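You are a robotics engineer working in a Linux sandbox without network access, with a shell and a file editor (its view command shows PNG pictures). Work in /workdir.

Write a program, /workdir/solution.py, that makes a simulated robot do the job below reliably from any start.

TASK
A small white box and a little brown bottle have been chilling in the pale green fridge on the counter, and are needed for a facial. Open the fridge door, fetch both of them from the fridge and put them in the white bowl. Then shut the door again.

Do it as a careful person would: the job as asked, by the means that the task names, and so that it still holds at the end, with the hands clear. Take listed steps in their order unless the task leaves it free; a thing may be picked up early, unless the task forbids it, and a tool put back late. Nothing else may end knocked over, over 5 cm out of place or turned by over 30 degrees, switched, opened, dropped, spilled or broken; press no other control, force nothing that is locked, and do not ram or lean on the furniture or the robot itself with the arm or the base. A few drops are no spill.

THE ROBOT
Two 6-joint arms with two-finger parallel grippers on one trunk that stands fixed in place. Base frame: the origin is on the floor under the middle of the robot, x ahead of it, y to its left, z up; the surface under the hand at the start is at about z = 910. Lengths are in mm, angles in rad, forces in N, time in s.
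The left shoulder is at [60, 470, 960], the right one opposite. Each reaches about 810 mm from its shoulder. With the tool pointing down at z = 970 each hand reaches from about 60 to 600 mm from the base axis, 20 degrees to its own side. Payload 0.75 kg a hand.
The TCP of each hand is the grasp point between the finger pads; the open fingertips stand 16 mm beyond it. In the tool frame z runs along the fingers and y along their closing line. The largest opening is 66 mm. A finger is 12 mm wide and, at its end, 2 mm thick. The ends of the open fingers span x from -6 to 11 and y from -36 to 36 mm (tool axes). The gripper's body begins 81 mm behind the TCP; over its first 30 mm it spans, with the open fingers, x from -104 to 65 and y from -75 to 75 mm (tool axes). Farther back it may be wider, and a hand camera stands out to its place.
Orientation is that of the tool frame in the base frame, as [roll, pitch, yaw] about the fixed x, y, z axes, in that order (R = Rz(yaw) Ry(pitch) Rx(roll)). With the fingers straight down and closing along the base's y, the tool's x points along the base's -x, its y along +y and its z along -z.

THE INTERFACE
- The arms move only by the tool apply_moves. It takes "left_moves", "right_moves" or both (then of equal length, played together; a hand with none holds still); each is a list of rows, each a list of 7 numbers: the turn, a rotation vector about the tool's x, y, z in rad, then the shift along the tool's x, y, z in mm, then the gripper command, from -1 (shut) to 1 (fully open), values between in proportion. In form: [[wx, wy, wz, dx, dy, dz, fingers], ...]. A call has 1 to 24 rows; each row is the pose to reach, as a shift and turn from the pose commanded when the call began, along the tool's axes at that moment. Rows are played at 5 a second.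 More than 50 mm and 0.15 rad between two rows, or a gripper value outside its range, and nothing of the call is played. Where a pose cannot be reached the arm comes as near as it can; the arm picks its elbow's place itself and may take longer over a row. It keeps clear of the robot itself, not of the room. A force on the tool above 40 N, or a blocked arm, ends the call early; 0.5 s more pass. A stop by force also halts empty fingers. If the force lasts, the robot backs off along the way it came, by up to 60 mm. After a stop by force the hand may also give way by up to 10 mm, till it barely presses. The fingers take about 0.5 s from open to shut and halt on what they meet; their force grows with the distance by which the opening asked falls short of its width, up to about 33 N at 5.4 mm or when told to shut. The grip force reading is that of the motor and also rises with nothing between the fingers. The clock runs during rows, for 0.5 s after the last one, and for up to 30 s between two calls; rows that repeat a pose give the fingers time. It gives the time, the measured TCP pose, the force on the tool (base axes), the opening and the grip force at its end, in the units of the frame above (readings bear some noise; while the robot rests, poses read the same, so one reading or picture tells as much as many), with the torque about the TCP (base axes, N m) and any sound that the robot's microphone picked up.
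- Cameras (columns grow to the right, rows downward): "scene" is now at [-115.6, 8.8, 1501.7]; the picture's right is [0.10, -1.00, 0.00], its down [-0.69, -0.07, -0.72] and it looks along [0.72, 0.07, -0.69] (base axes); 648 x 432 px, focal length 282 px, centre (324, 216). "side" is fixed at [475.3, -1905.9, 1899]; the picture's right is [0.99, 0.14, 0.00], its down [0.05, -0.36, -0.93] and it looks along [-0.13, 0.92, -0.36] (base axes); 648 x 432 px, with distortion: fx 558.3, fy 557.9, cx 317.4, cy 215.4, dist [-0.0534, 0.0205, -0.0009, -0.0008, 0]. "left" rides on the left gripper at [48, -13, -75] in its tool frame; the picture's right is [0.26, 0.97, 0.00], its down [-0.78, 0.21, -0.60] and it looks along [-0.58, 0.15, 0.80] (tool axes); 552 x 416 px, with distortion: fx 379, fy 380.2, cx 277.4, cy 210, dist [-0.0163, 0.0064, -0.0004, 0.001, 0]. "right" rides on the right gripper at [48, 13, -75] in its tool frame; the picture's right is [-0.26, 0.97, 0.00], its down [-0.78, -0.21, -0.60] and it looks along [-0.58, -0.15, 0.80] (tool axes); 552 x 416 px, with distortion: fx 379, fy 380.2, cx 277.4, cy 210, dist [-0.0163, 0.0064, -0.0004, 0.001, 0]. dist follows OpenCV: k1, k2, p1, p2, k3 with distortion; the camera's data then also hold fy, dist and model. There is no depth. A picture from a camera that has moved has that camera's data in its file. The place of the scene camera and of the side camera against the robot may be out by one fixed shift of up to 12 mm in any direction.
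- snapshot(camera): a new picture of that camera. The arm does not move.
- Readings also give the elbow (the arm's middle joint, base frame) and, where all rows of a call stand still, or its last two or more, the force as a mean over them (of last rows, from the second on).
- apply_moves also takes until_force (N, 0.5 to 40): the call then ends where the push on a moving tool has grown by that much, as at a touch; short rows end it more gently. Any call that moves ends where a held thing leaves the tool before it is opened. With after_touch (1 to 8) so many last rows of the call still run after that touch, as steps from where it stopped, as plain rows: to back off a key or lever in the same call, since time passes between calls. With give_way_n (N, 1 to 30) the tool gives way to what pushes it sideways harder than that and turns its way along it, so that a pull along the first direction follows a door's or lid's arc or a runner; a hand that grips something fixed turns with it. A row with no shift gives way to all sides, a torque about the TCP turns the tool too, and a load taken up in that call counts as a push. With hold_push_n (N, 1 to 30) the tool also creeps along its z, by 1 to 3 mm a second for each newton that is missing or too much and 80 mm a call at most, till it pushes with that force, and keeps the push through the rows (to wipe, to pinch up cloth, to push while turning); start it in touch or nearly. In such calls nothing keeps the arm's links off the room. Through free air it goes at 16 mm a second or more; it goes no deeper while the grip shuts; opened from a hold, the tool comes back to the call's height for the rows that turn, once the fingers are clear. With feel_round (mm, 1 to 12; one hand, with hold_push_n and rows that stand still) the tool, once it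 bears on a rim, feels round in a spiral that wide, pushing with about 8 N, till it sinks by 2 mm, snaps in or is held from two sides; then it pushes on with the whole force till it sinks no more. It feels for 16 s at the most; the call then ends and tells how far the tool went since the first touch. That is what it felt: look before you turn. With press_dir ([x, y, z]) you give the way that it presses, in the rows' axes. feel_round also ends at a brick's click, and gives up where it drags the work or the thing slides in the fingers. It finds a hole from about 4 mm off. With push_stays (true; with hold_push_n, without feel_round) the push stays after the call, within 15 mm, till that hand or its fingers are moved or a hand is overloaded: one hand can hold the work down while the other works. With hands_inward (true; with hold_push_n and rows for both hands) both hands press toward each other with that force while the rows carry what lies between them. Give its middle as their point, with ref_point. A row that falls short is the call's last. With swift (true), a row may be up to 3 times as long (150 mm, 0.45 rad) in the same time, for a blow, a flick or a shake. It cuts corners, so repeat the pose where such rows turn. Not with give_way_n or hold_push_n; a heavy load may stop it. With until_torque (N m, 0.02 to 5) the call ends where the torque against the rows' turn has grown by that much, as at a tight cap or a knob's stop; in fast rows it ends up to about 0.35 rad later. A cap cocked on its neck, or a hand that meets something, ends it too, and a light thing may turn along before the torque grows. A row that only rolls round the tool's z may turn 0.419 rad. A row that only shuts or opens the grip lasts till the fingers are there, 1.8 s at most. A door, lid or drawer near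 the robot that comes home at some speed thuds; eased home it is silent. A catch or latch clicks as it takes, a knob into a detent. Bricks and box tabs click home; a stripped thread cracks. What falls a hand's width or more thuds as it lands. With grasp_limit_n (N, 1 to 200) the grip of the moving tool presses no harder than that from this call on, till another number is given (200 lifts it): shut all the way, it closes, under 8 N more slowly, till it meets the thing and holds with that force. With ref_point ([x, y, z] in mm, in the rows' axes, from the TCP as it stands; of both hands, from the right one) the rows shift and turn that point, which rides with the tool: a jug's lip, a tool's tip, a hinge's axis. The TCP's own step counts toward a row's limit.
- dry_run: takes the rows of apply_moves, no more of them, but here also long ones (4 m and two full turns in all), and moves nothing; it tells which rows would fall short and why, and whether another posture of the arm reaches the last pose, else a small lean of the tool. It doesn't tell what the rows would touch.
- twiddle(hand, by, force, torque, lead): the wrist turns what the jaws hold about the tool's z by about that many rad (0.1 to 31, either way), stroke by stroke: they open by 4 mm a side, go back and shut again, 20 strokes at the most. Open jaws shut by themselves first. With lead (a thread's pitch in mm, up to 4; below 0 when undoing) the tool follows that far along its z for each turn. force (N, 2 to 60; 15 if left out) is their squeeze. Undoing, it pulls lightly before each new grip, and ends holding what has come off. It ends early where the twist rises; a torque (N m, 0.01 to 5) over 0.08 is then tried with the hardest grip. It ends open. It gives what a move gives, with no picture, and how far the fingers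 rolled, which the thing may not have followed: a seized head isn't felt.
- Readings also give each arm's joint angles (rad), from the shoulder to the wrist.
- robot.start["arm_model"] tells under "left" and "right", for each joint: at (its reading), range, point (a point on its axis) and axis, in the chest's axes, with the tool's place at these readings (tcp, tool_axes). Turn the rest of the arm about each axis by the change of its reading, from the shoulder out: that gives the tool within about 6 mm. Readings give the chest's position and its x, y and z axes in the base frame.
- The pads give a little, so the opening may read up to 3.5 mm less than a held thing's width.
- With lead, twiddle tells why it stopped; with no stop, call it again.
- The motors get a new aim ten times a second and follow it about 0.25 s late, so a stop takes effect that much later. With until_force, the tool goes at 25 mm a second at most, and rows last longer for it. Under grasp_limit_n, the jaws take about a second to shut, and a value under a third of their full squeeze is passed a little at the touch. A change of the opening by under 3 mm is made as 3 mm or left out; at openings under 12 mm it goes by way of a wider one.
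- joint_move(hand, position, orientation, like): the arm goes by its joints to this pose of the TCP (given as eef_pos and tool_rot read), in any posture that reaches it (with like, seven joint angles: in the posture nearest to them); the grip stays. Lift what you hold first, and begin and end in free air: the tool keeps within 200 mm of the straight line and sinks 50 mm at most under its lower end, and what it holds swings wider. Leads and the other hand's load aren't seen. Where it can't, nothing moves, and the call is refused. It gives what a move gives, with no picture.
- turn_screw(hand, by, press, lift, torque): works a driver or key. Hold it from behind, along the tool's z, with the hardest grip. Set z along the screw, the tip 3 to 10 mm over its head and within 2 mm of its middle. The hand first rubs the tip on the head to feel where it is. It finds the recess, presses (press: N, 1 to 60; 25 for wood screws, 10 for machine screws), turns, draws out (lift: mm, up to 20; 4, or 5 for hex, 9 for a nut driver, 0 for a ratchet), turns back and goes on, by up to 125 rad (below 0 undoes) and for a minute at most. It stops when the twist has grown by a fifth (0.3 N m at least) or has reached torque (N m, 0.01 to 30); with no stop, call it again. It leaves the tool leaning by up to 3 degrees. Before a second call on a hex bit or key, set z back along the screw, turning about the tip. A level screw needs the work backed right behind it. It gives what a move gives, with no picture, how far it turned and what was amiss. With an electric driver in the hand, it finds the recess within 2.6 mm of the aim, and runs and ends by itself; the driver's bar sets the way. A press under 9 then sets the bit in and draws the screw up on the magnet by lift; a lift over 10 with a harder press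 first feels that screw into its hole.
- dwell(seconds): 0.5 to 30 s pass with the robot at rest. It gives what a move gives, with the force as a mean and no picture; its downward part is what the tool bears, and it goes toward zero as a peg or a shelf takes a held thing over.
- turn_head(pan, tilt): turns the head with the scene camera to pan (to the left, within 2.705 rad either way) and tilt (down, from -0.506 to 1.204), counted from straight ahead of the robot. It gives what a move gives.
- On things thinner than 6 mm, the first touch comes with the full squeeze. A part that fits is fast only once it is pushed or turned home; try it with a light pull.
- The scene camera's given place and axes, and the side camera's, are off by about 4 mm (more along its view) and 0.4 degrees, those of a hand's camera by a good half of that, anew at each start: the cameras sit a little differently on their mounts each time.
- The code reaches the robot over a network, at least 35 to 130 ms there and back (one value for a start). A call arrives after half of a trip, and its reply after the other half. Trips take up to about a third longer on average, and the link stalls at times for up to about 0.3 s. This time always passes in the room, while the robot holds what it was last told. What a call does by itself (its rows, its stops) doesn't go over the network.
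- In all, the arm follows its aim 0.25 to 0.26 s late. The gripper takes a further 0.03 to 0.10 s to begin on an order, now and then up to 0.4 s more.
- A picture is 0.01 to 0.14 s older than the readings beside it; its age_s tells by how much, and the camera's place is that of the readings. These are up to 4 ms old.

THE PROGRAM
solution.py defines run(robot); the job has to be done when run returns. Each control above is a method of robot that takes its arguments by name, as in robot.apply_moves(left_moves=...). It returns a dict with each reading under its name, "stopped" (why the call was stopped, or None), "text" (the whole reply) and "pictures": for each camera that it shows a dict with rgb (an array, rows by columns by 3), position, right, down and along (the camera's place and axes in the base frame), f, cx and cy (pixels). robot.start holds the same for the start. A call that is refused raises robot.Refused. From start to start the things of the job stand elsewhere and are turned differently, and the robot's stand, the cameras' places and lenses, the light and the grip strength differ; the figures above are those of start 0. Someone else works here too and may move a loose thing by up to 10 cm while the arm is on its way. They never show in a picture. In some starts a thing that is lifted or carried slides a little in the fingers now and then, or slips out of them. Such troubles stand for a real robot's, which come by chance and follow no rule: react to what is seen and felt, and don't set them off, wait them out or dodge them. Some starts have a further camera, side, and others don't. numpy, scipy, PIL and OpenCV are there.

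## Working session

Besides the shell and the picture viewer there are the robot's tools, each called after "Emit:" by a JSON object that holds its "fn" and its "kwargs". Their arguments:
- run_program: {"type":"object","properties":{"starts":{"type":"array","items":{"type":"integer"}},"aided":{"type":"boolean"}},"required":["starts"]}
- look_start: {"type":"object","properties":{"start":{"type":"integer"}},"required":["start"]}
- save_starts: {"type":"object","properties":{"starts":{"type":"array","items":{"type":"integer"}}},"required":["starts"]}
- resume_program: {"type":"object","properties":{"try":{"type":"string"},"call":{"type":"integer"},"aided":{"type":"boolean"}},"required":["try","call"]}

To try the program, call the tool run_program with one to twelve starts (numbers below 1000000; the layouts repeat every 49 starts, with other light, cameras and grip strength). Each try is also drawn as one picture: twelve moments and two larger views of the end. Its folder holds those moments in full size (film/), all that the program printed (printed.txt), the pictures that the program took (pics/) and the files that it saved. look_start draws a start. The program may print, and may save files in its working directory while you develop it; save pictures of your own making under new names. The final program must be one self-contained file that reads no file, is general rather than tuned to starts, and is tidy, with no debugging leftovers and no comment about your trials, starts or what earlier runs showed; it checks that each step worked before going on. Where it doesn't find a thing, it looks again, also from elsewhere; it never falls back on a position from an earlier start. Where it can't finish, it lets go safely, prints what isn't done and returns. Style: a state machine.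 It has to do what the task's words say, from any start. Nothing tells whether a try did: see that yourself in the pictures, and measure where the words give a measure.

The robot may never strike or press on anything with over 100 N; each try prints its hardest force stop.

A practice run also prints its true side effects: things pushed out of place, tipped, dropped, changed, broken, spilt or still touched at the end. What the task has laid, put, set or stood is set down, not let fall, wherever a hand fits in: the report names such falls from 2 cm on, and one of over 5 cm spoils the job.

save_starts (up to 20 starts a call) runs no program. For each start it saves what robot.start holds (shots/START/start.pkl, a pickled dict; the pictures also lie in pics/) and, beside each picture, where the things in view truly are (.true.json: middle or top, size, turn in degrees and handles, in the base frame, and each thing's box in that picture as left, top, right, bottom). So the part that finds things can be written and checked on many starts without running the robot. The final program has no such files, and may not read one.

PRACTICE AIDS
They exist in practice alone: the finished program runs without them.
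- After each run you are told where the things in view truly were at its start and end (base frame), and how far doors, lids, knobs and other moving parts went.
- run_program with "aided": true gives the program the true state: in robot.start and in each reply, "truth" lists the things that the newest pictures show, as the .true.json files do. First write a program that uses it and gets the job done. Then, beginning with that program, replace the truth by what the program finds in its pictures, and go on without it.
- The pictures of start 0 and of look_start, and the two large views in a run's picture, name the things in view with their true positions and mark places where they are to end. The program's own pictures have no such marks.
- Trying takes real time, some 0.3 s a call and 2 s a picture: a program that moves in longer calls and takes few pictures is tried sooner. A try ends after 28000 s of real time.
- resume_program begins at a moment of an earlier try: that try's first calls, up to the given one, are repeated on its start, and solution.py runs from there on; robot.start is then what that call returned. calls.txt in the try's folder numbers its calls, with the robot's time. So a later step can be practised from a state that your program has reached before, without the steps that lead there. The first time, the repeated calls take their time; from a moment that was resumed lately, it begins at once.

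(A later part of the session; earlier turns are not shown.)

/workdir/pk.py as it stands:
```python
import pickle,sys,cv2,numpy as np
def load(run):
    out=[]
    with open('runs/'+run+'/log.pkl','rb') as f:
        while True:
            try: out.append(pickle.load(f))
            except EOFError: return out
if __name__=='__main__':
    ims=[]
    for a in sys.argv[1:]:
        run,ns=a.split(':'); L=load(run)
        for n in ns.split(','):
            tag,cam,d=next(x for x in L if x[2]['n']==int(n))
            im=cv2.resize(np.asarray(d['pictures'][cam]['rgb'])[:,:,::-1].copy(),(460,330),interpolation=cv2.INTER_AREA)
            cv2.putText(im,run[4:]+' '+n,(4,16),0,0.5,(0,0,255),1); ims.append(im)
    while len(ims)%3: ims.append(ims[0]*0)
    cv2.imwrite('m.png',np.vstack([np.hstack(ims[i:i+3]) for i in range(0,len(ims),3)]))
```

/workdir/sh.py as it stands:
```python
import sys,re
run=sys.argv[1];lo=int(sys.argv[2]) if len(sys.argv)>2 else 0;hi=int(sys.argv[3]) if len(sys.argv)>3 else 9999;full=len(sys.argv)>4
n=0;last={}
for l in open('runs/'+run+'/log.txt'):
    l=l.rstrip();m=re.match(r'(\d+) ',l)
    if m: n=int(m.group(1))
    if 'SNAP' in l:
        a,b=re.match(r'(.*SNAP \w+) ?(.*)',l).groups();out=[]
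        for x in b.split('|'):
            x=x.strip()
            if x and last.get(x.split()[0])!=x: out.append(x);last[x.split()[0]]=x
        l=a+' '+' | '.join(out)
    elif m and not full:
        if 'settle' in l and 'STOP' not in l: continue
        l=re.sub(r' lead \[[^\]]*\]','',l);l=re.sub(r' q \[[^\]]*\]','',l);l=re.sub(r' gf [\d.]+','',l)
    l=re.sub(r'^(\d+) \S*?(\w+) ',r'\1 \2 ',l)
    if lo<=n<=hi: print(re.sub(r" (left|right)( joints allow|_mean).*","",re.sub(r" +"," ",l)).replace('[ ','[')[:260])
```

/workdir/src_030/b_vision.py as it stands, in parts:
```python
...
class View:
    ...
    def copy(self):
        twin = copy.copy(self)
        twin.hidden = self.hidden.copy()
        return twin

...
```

View /workdir/runs/031_start138/film.png

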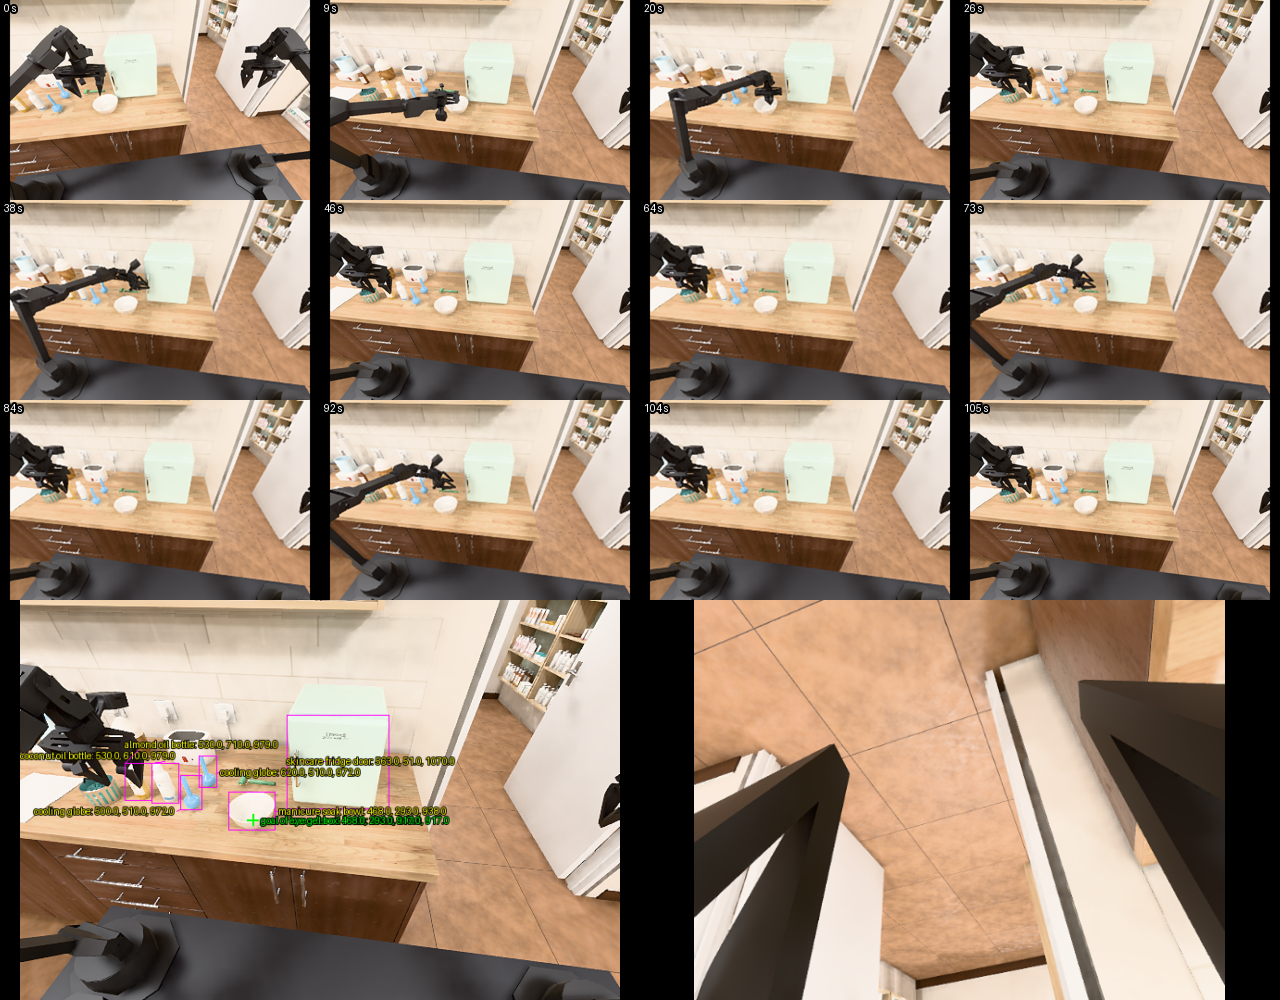

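```bash
cd /workdir && python3 sh.py 031_start138 0 8 | cut -c1-170;  python3 sh.py 031_start138 14 19 full | cut -c1-200; python3 sh.py 031_start138 43 92 | grep "take_handle\|handle near" | cut -c1-120; python3 - <<'EOF'
from pk import *
ims=[]
for run,n,box in (('031_start138',7,(200,150,400,293)),('031_start138',18,(200,150,400,293)),('031_start138',21,(200,150,400,293)),('031_start138',13,None),('031_start138',27,None),('031_start138',30,None)):
    tag,cam,d=next(x for x in load(run) if x[2]['n']==n); im=np.asarray(d['pictures'][cam]['rgb'])[:,:,::-1]
    if box: im=im[box[1]:box[3],box[0]:box[2]]
    ims.append(cv2.resize(im.copy(),(460,330)))
cv2.imwrite('m.png',np.vstack([np.hstack(ims[:3]),np.hstack(ims[3:])]))
EOF
```

```text
== survey
1 travel l t2 at [261.4 449.9 1202.5] err [1.4 -0.1 2.5] F [8.1 -2.1 14.5] w 66.0
2 travel r t3 at [261.2 -450. 1201.7] err [1.2 0. 1.7] F [7.2 -1.5 10.1] w 66.0
4 overview SNAP scene door [563, 51, 1070] 0.0 | bowl [482, 227, 938] 106.0
 fridge [719. 46.3 910. ] -0.6 q0.97 s0.67
 see_bowl [484.8 228.1 910. ] q0.98 s0.67
5 joint_move l t7 at [281.1 297.7 1198.9] err [21.1 -152.3 -1.1] F [3.8 -9.3 9.9] w 66.0
6 sight_bowl l t8 at [436.2 235.3 1066.2] err [-3.7 3.6 -3.8] F [-11.2 9. -2.6] w 66.0
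7 overview SNAP scene fridge [720, 50, 1065] -90.0
 see_bowl [484. 226.3 910. ] q0.97 s0.50
8 look SNAP left 
 spot_bowl [-6.3 -7.3 -1.5] [1.2 0.1 -0. ] q0.93
14 clear_way l t18 at [470.4 261.4 1061.3] err [-2.4 -1.1 -3. ] lead [0. 0. 4.] F [-20.1 10.3 -10.1] w 0.0 gf 20.3 q [0.5, 0.32, 0.0, 1.13, -0.06, 1.63, 0.69]
15 clear_way l t20 at [471.3 261.7 967.3] err [-1.5 -0.8 3. ] lead [0. 0. 4.] F [2.8 -2.7 8.7] w 0.0 gf 20.5 q [0.49, 0.33, 0.0, 1.43, -0.06, 1.32, 0.7]
16 settle l t21 at [472.3 262.4 964.2] err [-0.5 -0.1 -0.1] lead [1.2 0.6 1.6] F [-1. -0.4 5.6] w 0.0 gf 19.9 q [0.49, 0.34, 0.0, 1.43, -0.06, 1.31, 0.7]
17 clear_way l t23 at [467.2 287.9 948. ] err [-0.4 0. -16.3] lead [1.2 0.6 1.6] F [19.3 -10.8 1.7] w 0.0 gf 20.8 q [0.44, 0.32, 0.0, 1.51, -0.06, 1.28, 0.66]
18 overview SNAP scene bowl [468, 293, 938] 106.0
 see_bowl [468.9 294.2 910. ] q1.00 s0.58
19 clear_way l t24 at [470.9 275.8 1074.6] err [0.3 2.6 -9.7] lead [1.2 0.6 1.6] F [-13.4 7.4 -11.4] w 0.0 gf 19.9 q [0.47, 0.32, 0.0, 1.1, -0.06, 1.69, 0.66]
 handle near [3.1 4.7 2.5] q0.82 shift [3.3 4.3 2. ]
 handle near [4. 1.3 2.3] q0.85 shift [2.5 3.9 1.9]
49 take_handle l t57 at [515.8 178.8 1077.3] err [-0.8 0.2 -0.1] F [-15.6 7.3 -3.7] w 29.9
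50 take_handle l t58 at [523.1 166.1 1068.7] err [-3.1 6.9 3.8] F [-2.8 2.9 2.6] w 28.3 STOP stopped in row 3 (left hand
 handle near [2.5 5.1 2.7] q0.84 shift [2.9 4.4 2.1]
 handle near [4.1 1.7 2.3] q0.82 shift [2.6 4.2 1.9]
66 take_handle l t76 at [516.1 178.9 1076.3] err [-0.6 0. -1.1] F [-15.4 6.7 -3.4] w 29.6
67 take_handle l t78 at [523. 166.2 1067.9] err [-3.3 6.7 3. ] F [-3.2 2.2 1.8] w 28.1 STOP stopped in row 3 (left hand)
 handle near [3.2 4.6 2.6] q0.81 shift [3.3 4.4 2.1]
 handle near [4.1 1.7 1.9] q0.82 shift [2.7 4.1 1.5]
83 take_handle l t95 at [516.8 178.8 1074.3] err [-0. -0. -2.7] F [-15.6 6.9 -2.7] w 29.9
85 take_handle l t98 at [523.8 168.2 1071.4] err [-2.7 8.8 6.9] F [-3.7 3. 2. ] w 28.3 STOP stopped in row 3 (left hand)
```

View /workdir/m.png

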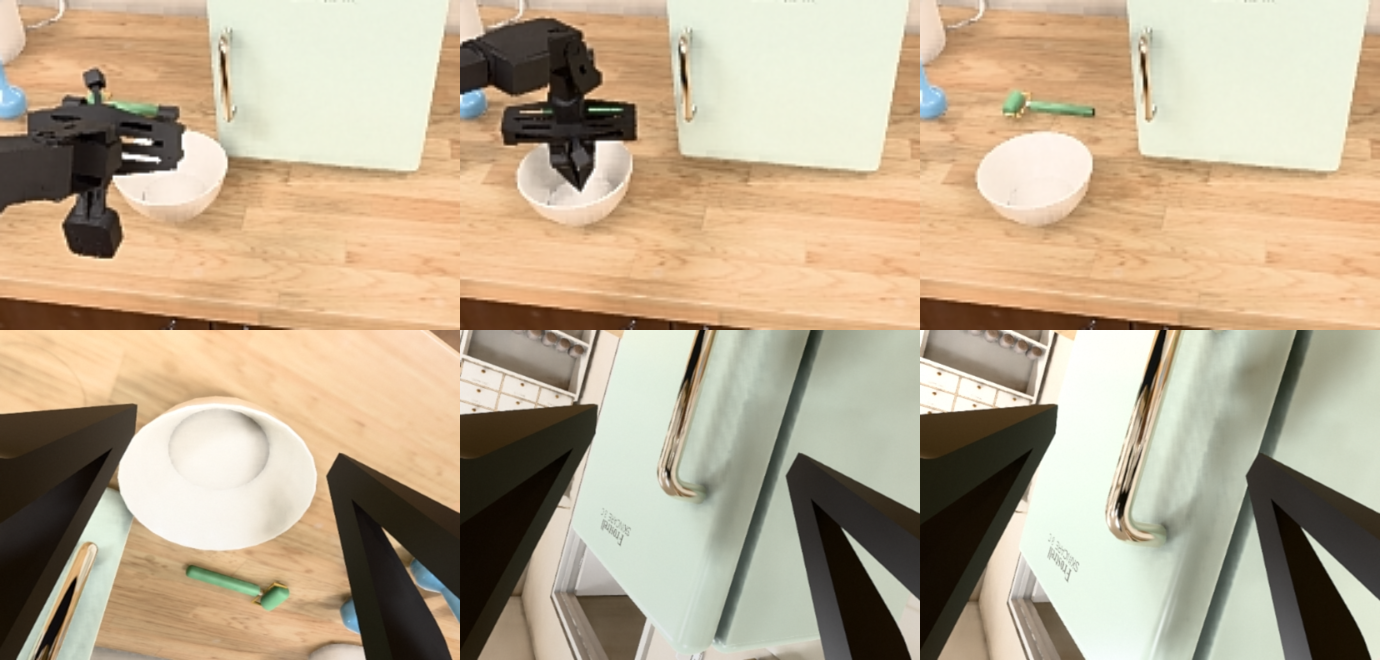

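```bash
cd /workdir && python3 sh.py 031_start127 | awk '/== pick/{p=1} p' | grep -v "withdraw\|travel\|joint_move\|see_bowl\|see_cabinet\|SNAP [a-z]* *$" | cut -c1-150 | head -62
```

```text
== pick
 plan bottle merit 4.1 -15 27.5 room 6 stretch 591
67 pick l t78 at [457.8 -31.4 1066.2] err [-1.1 -0.7 -7.1] F [-9.9 16.3 -1.8] w 65.7
70 look SNAP left fridge [666, -96, 1065] -92.0
 item [-14.8 -3.7 2.3] [1.2 5.4 -0. ] q0.81
71 pick l t82 at [498.2 -42.1 1051.4] err [0. 1.1 0.5] F [-14.3 23. -5.2] w 65.7
 item [-16.3 -2.3 2.9] [1.1 4.9 0. ] q0.72
73 pick l t84 at [522.3 -49.4 1038.6] err [0.3 0.3 0.9] F [-16.4 26.8 -6.2] w 45.6
 item [-16.5 -2. 3.6] [0.3 3.1 -0.1] q0.69
75 pick l t85 at [541.6 -56.5 1027. ] err [-0.7 -0.8 -0.1] F [-14.2 21. -3. ] w 45.6
76 grip l t87 at [542.6 -56.3 1026.7] err [0.3 -0.6 -0.4] F [-7.4 9.8 0. ] w 12.9
== lift
77 carry l t88 at [540.7 -53.5 1055.6] err [1. 1.4 -1.5] F [-18.2 28.6 -7.1] w 12.9
78 carry l t90 at [527.4 -50.3 1055.4] err [6.3 -1.2 -13.7] F [18.9 -29.8 7.1] w 12.9
79 carry l t92 at [462.6 -32.7 1079.5] err [5. -3.4 -17.6] F [3.9 -5.7 2.9] w 0.0 STOP stopped in row 5 (left hand): the held thing left the tool; the
!! lift: the bottle slipped out of the fingers
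== find_item
80 grip l t93 at [462.3 -32.7 1079. ] err [0.5 1.3 11.8] F [-6.6 12.8 -4.9] w 46.5
84 overview SNAP scene bottle [440, -79, 924] -20.0 90
 see_in_fridge bottle [633.7 -178.8 1004.5] s0.13
 see_in_fridge box [548.1 -118.2 1010.5] s0.54
== search
85 sight_bowl l t99 at [352.6 197.1 1085. ] err [-1.1 0.9 11.5] F [-1.8 -1.8 6.7] w 66.0
 spot_bowl [-13.8 -4. 4.2] [-1.6 -0.2 0. ] q1.00
 marks bottle 0
 see_anywhere bottle False True 614 [444. -84. 924.5] [-0.3 -1. 0. ] s0.37 q0.83
 see_anywhere bottle False False 562 [372. -104. 956.5] [0. 0. 1.] s0.13 q0.34
 see_anywhere bottle True True 792 [560.5 -9.6 972.5] [0.3 -1. 0. ] s0.04 q0.15
 see_anywhere bottle True False 499 [535.9 -24.6 1004.5] [0. 0. 1.] s0.01 q0.00
== pick
 plan bottle merit -15.4 -160 35.0 room 16 stretch 571
92 pick l t109 at [427.5 -4.1 1030.2] err [-0. 2.1 16.1] F [4.4 -3.8 7. ] w 66.0
 item [2.4 -14.8 -19.6] [-7.1 0.3 -6.9] q0.42
!! pick: the bottle isn't where it seemed to be
== find_item
96 grip l t112 at [427.8 -6.6 1013.8] err [0.3 -0.4 -0.3] F [4.5 -3.8 5.1] w 66.0
 see_in_fridge bottle [634. -178.6 1004.5] s0.13
 see_in_fridge box [548.3 -118.1 1010.5] s0.54
== search
101 sight_bowl l t120 at [353.7 195.9 1077.2] err [-0.4 0.1 3. ] F [-2.1 -1.8 7.1] w 66.0
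 spot_bowl [-14. -3.9 4.3] [-1.6 -0.2 0. ] q1.00
 marks bottle 0
 see_anywhere bottle False True 295 [396. -120. 924.5] [1. 0. 0.] s0.16 q0.40
 see_anywhere bottle False False 560 [372. -104. 956.5] [0. 0. 1.] s0.13 q0.33
 see_anywhere bottle True True 779 [560.7 -9.5 972.5] [0.3 -1. 0. ] s0.04 q0.15
 see_anywhere bottle True False 486 [535.7 -32.6 1004.5] [0. 0. 1.] s0.01 q0.00
107 look_at l t126 at [401.4 -2.7 1148.7] err [-2. -0.2 -8.7] F [-7.4 16.4 -5.3] w 66.0
 see_anywhere bottle False True 2071 [426. -163.9 928.8] [-0.3 1. 0. ] s0.25 q0.16
 see_anywhere bottle False False 2354 [402. -91.9 960.8] [0. 0. 1.] s0.24 q0.15
 see_anywhere bottle True True 1969 [706.3 -23.7 976.8] [1. 0. 0.] s0.29 q0.26
 see_anywhere bottle True False 2069 [638.7 -13. 1008.8] [0. 0. 1.] s0.20 q0.19
109 look_at l t128 at [354.3 -8.2 1125. ] err [2.2 -5.3 -24.5] F [0.6 -2.6 -5.1] w 66.0
 see_anywhere bottle False True 4691 [434. -159.9 928.8] [-0.3 1. 0. ] s0.27 q0.10
 see_anywhere bottle False False 4547 [402. -87.9 960.8] [0. 0. 1.] s0.20 q0.16
 see_anywhere bottle True True 134 [546.1 -25.4 976.8] [-0.5 0.9 0. ] s0.06 q0.13
111 look_at l t131 at [344.2 114.8 1138.9] err [0.4 -5.5 -10.6] F [5. -14.7 6.2] w 66.0
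 see_anywhere bottle False True 5489 [462. -115.9 928.8] [-0.9 -0.5 0. ] s0.28 q0.17
 see_anywhere bottle False False 4899 [406. -71.9 960.8] [0. 0. 1.] s0.23 q0.27
 see_anywhere bottle True True 150 [521.8 -32.4 976.8] [-0.7 -0.7 0. ] s0.04 q0.02
113 look_at l t133 at [335.1 234.1 1144.5] err [1.9 -4.8 -5. ] F [5.6 -11.1 6.5] w 66.0
 see_anywhere bottle False True 4299 [466. -67.9 928.8] [-0.5 0.9 0. ] s0.35 q0.32
 see_anywhere bottle False False 4056 [434. -3.9 960.8] [0. 0. 1.] s0.25 q0.21
```

View /workdir/runs/031_start127/film.png

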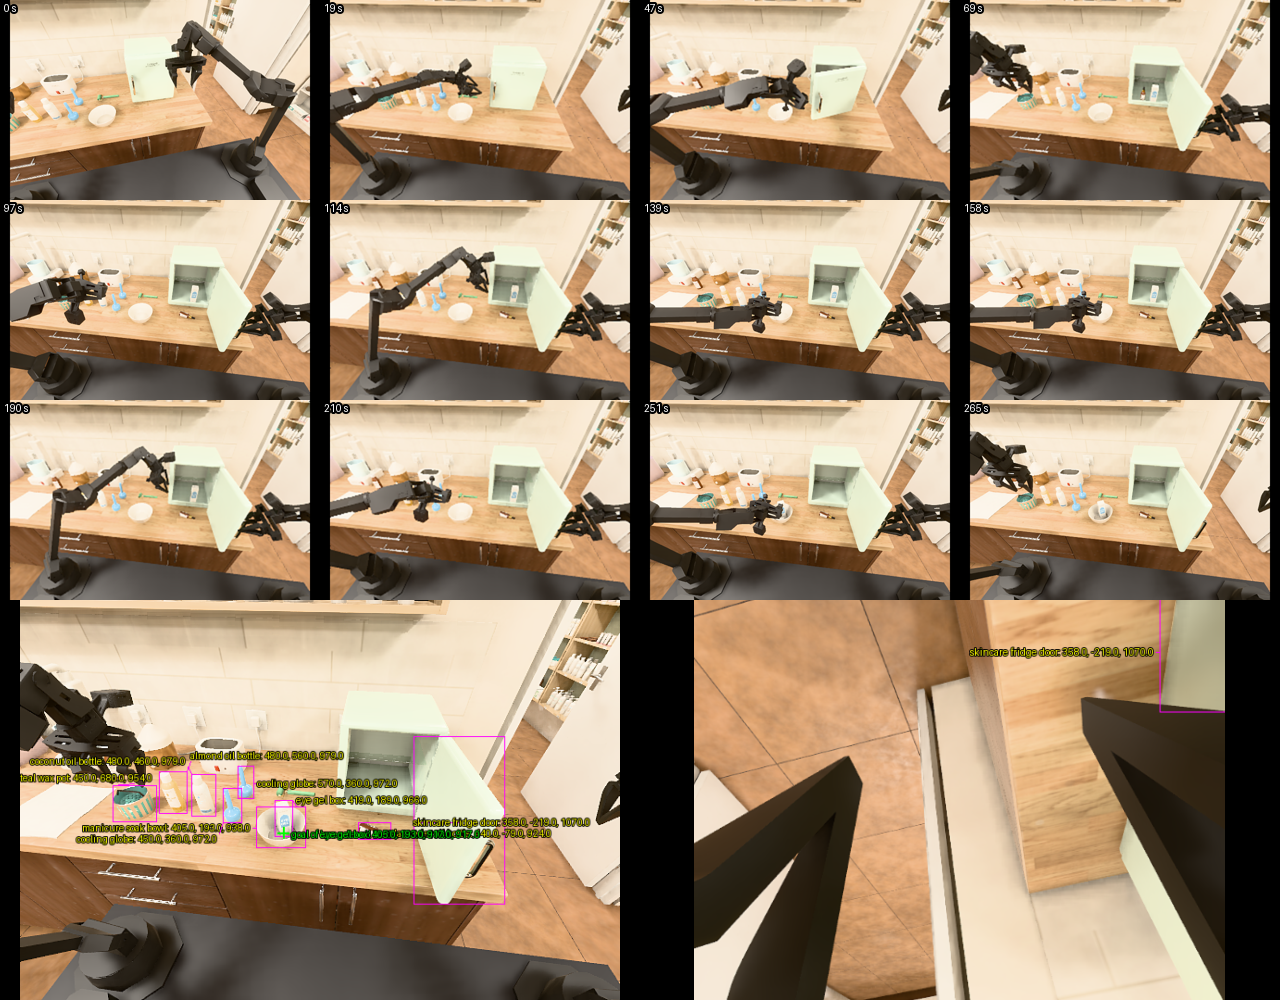

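```bash
cd /workdir; sh mk.sh; wc -l src/*.py solution.py; cat src/a_head.py
```

```text
    79 src/a_head.py
   268 src/b_vision.py
   170 src/c_arm.py
   823 src/d_job.py
    44 src/z_dev.py
  1384 solution.py
  2768 total
"""Fetch the bottle and the box from the little fridge, stand them in the bowl, shut the door.

The head camera finds things roughly; each hand then finds them again with its own camera,
because a hand truly lies some way from where its motors say it is. Lengths are in mm and
angles in degrees.
"""
import copy
from collections import Counter

import cv2
import numpy as np
from scipy.ndimage import gaussian_filter1d
from scipy.spatial.transform import Rotation


# ---------------------------------------------------------------- geometry

def vec(*values):
    return np.array(values, float)


def unit(v):
    return v / np.linalg.norm(v)


def flat(v):
    return vec(v[0], v[1], 0)


def turn(axis, degrees):
    return Rotation.from_rotvec(np.asarray(axis, float) * np.radians(degrees)).as_matrix()


def spin(degrees):
    return turn(UP, degrees)


def bearing(v):
    return np.degrees(np.arctan2(v[1], v[0]))


def tool(heading, pitch, roll=0):
    """Tool axes for fingers that point along a heading and down from level by pitch."""
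    return spin(heading) @ turn((0, 1, 0), 90 + pitch) @ spin(roll)


def span(half, step):
    """Steps from -half to half, zero among them."""
    return step * np.arange(-(half // step), half // step + 1)


def grid(*axes):
    return np.stack(np.meshgrid(*axes, indexing='ij'), -1).reshape(-1, len(axes)).astype(float)


def cuboid(low, high):
    return grid(*zip(low, high))


def rounded(low, high, radius):
    ways = np.array([unit(w) for w in grid(*[(-1, 0, 1)] * 3) if w.any()])
    corners = cuboid(np.add(low, radius), np.subtract(high, radius))
    return (corners[:, None] + radius * ways).reshape(-1, 3)


def lathe(profile, sides=24):
    a = np.linspace(0, 2 * np.pi, sides, endpoint=False)
    return np.concatenate([np.c_[r * np.cos(a), r * np.sin(a), np.full(sides, z)] for r, z in profile])


def tube(centres, radius):
    ball = lathe([(radius * np.cos(a), radius * np.sin(a)) for a in np.linspace(-np.pi / 2, np.pi / 2, 7)], 12)
    return (np.array(centres, float)[:, None] + ball).reshape(-1, 3)


UP = vec(0, 0, 1)
LEVEL = np.eye(3)
COUNTER = 910.0
```

```bash
cd /workdir; cat src/c_arm.py src/z_dev.py
```

```text
# ---------------------------------------------------------------- arms

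UPPER_ARM, FOREARM, HAND = np.hypot(60, 300), 300.0, 200.0
CRANK = np.arctan2(60, 300)
FULL_STRETCH = 604.0
WIDE = 66.0
SAG = vec(0, 0, 4)
CAMERA, SIGHT = vec(48, -13, -75), vec(-0.58, 0.15, 0.8)


class Trouble(Exception):
    """A step did not work; the text tells how."""


class Arm:
    """One arm. Its poses are in its own readings: the head camera's frame plus `shift`.

    `goal` is where the hand should be, and `aim`, which is the goal plus `lead`, is what the motors are told.
    """

    def __init__(self, robot, side):
        self.robot, self.side = robot, side
        self.sign = 1 if side == 'left' else -1
        self.shoulder = vec(60, 470 * self.sign, 960)
        self.home = vec(260, 450 * self.sign, 1200), tool(0, 75)
        self.lead, self.shift, self.opening = SAG, vec(0, 0, 0), WIDE
        self.heard_click = False
        self.read(robot.start)
        self.stay()

    def read(self, reply):
        self.pos = np.array(reply[self.side + '_eef_pos'], float)
        self.rot = Rotation.from_euler('xyz', reply[self.side + '_tool_rot']).as_matrix()
        self.force = np.array(reply[self.side + '_contact_force'], float)
        self.elbow = np.array(reply[self.side + '_elbow'], float)
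        self.angles = np.array(reply[self.side + '_joint angles'], float)
        self.width = reply[self.side + '_grip_width']
        self.stopped = reply.get('stopped')
        self.heard_click |= any('heard' in line and 'click' in line for line in reply.get('text', '').splitlines())

    def stay(self):
        """After a stop the robot aims at where the hand is."""
        self.aim, self.goal, self.goal_rot = self.pos.copy(), self.pos - self.lead, self.rot.copy()

    def links(self):
        """Convex lumps that the arm stays within."""
        ends = ((self.shoulder, 100), (self.elbow, 80), (self.pos - self.rot[:, 2] * HAND, 70),
                (self.pos - self.rot[:, 2] * 90, 130), (self.pos, 60))
        balls = [rounded(middle - radius, middle + radius, radius) for middle, radius in ends]
        return [np.r_[a, b] for a, b in zip(balls, balls[1:])]

    def wrist(self, pos, rot):
        return pos - rot[:, 2] * HAND - self.shoulder

    def stretch(self, pos, rot):
        return np.linalg.norm(self.wrist(pos, rot))

    def joints(self, pos, rot):
        """Joint angles (rad) with the elbow up and the wrist bent the usual way."""
        w = self.wrist(pos, rot)
        bend = np.arccos(np.clip((w @ w - UPPER_ARM ** 2 - FOREARM ** 2) / (2 * UPPER_ARM * FOREARM), -1, 1))
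        lean = np.arctan2(np.hypot(w[0], w[1]), w[2]) - np.arctan2(FOREARM * np.sin(bend), UPPER_ARM + FOREARM * np.cos(bend))
        m = (spin(bearing(w)) @ turn((0, 1, 0), np.degrees(lean + bend))).T @ rot
        s = -self.sign
        return vec(s * np.radians(bearing(w)), lean - CRANK, 0, bend + CRANK, s * np.arctan2(m[1, 2], m[0, 2]),
                   np.arccos(np.clip(m[2, 2], -1, 1)), s * np.arctan2(m[2, 1], -m[2, 0]))

    def pose_at(self, q):
        """The inverse of `joints`."""
        s = -self.sign
        upper, lower = (Rotation.from_euler('ZY', (s * q[0], lean)) for lean in (q[1] + CRANK, q[1] + q[3]))
        rot = (lower * Rotation.from_euler('ZYZ', (s * q[4], q[5], s * q[6]))).as_matrix()
        return self.shoulder + upper.apply(UP * UPPER_ARM) + lower.apply(UP * FOREARM) + rot[:, 2] * HAND, rot

    def leeway(self, pos, rot):
        """How far the pose is from the ends of the arm's reach and joints, and from a straight wrist, roughly in mm."""
        q = self.joints(pos, rot)
        return min(0.6 * (600 - self.stretch(pos, rot)), 60 * (q[5] - 0.3), 60 * (2.15 - q[5]), 120 * (3.02 - abs(q[6])))

    def within_reach(self, pos, rot):
        w = self.wrist(pos, rot)
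        return pos - unit(w) * max(0, np.linalg.norm(w) - FULL_STRETCH)

    def swivelled(self, pos, rot, degrees):
        """The pose after a turn of the whole arm about its shoulder."""
        return self.shoulder + spin(degrees) @ (pos - self.shoulder), spin(degrees) @ rot

    def try_follow(self, poses, step=30, opening=None, rest=0, **options):
        """Go through the poses in straight lines. False if the robot stopped on the way."""
        if opening is not None:
            self.opening = min(opening, WIDE)
        path, pos0, rot0 = [], self.aim, self.goal_rot
        for pos, rot in poses:
            pos = self.within_reach(pos + self.lead, rot)
            swing = Rotation.from_matrix(rot0.T @ rot).as_rotvec()
            n = int(max(np.linalg.norm(pos - pos0) / step, np.linalg.norm(swing) / 0.12)) + 1
            path += [(pos0 + (pos - pos0) * f, rot0 @ Rotation.from_rotvec(swing * f).as_matrix())
                     for f in np.arange(1, n + 1) / n]
            pos0, rot0 = pos, rot
        path += path[-1:] * rest
        self.goal = np.array(poses[-1][0], float)
        while path:
            part, path = path[:24], path[24:]
            axes = self.goal_rot.T
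            rows = [[*Rotation.from_matrix(axes @ rot).as_rotvec().tolist(), *(axes @ (pos - self.aim)).tolist(),
                     float(self.opening / WIDE * 2 - 1)] for pos, rot in part]
            self.read(self.robot.apply_moves(**{self.side + '_moves': rows}, **options))
            if self.stopped:
                self.stay()
                return False
            self.aim, self.goal_rot = part[-1]
        return True

    def follow(self, poses, **options):
        if not self.try_follow(poses, **options):
            raise Trouble(f'the {self.side} arm was stopped: {self.stopped}')

    def move(self, pos, rot=None, **options):
        self.follow([(pos, self.goal_rot if rot is None else rot)], **options)

    def settle(self, tolerance=2.5, tries=2):
        """In free air, aim past the goal by as much as the soft joints fall short of it."""
        for _ in range(tries):
            miss = self.within_reach(self.goal, self.goal_rot) - self.pos
            if np.linalg.norm(miss) < tolerance:
                break
            self.lead = np.clip(self.lead + 0.8 * miss, (-9, -9, -8), (9, 9, 18))
            self.try_follow([(self.goal, self.goal_rot)], rest=1)

    def relax(self):
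        """Stop pushing sideways."""
        self.lead = UP * self.lead[2]
        self.try_follow([(flat(self.pos) + UP * self.goal[2], self.goal_rot)], step=12, rest=1)

    def grip(self, opening, **options):
        self.try_follow([(self.goal, self.goal_rot)], opening=opening, rest=1, **options)

    def travel(self, pos, rot, **options):
        """Go to a pose through free air; by the joints where the wrist has far to turn."""
        self.lead = SAG
        if np.abs(self.joints(pos, rot) - self.angles)[4:].max() < 1.2:
            self.move(pos, rot, step=45, **options)
        if np.linalg.norm(self.pos - pos) > 35 or np.trace(self.rot.T @ rot) < 2.9:
            try:
                self.joint_move(pos, rot)
            except self.robot.Refused:
                self.follow([self.pose_at(q) for q in np.linspace(self.joints(self.pos, self.rot), self.joints(pos, rot), 12)], step=45)

    def joint_move(self, pos, rot):
        self.read(self.robot.joint_move(hand=self.side, position=(pos + self.lead).tolist(), like=self.joints(pos, rot).tolist(),
                                        orientation=Rotation.from_matrix(rot).as_euler('xyz').tolist()))
        if self.stopped:
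            self.stay()
            raise Trouble(f'the {self.side} arm was stopped: {self.stopped}')
        self.aim, self.goal, self.goal_rot = pos + self.lead, pos.copy(), rot

    def park(self):
        self.travel(*self.home, opening=WIDE)

    def vantage(self, target, rot, distance):
        """Where the hand has to be for its camera to face the target from that far."""
        return target - rot @ ((CAMERA + SIGHT * distance) * (1, self.sign, 1))

    def look(self, past_fingers=True):
        view = View(self.robot.snapshot(camera=self.side)['pictures'][self.side])
        if past_fingers:
            view.hide_fingers(self.pos, self.rot, self.width)
        return view


# ---------------------------------------------------------------- DEV ONLY
import pickle, sys
np.set_printoptions(precision=1, suppress=True, linewidth=220)
TR = {}
NAMES = {'skincare fridge door': 'door', 'skincare fridge': 'fridge', 'eye gel box': 'box', 'lavender oil bottle': 'bottle', 'manicure soak bowl': 'bowl'}
def log(*a):
    with open('log.txt', 'a') as f: print(*a, file=f)
def caller():
    f = sys._getframe(2); out = []
    while f is not None and f.f_code.co_name not in ('run', '_run'):
        if f.f_code.co_name not in ('follow', 'try_follow', 'move', 'call', '<lambda>', '<listcomp>', '<genexpr>'): out.append(f.f_code.co_name)
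        f = f.f_back
    return '.'.join(out[::-1][-3:])
class Spy:
    def __init__(s, robot):
        s.robot = robot; s.start = robot.start; s.Refused = robot.Refused; s.n = 0; s.last = robot.start; s.job = None
    def __getattr__(s, name):
        def call(**k):
            r = getattr(s.robot, name)(**k); s.n += 1; tag = caller()
            for x in r.get('truth', []) or []:
                if x['name'] in NAMES: TR[NAMES[x['name']]] = x
            if name == 'snapshot':
                d = dict(r); d['arms'] = {h: (np.array(s.last[h + '_eef_pos']), Rotation.from_euler('xyz', s.last[h + '_tool_rot']).as_matrix(), s.last[h + '_grip_width'], s.last[h + '_joint angles']) for h in ('left', 'right')}
                d['TR'] = dict(TR); d['n'] = s.n
                with open('log.pkl', 'ab') as f: pickle.dump((tag, k['camera'], d), f)
                log(s.n, tag, 'SNAP', k['camera'], *['%s %s %s %s|' % (n, [int(c) for c in x['centre']], x.get('yaw', x.get('now')), x.get('tilt', '') or '') for n, x in TR.items()])
            else:
                s.last = r
                hs = [k['hand']] if 'hand' in k else [h for h in ('left', 'right') if h + '_moves' in k]
                extra = [l[:160] for l in r['text'].split('\n') if not l.startswith((*[h + k for h in ('left', 'right') for k in ('_eef', '_tool', '_contact', '_moment', '_grip', '_finger', '_joint', '_elbow', ' joints allow', '_mean')], 'chest', 'head', 'time_s', 'truth', 'stops so', 'stopped in'))]
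                for h in hs:
                    a = getattr(s.job, h); p = np.array(r[h + '_eef_pos'])
                    log(s.n, tag, h[0], 't%.0f' % r['time_s'], 'at', p, 'err', p - a.goal, 'lead', a.lead, 'F', np.array(r[h + '_contact_force']), 'w', r[h + '_grip_width'], 'gf', r[h + '_finger_force'], 'q', np.round(r[h + '_joint angles'], 2).tolist(), ('STOP ' + r['stopped'][:110]) if r['stopped'] else '', *extra)
            return r
        return call
_Job = Job
class Job(_Job):
    def __init__(s, robot):
        robot.job = s
        _Job.__init__(s, robot)
_run = run
def run(robot):
    _run(Spy(robot))
```

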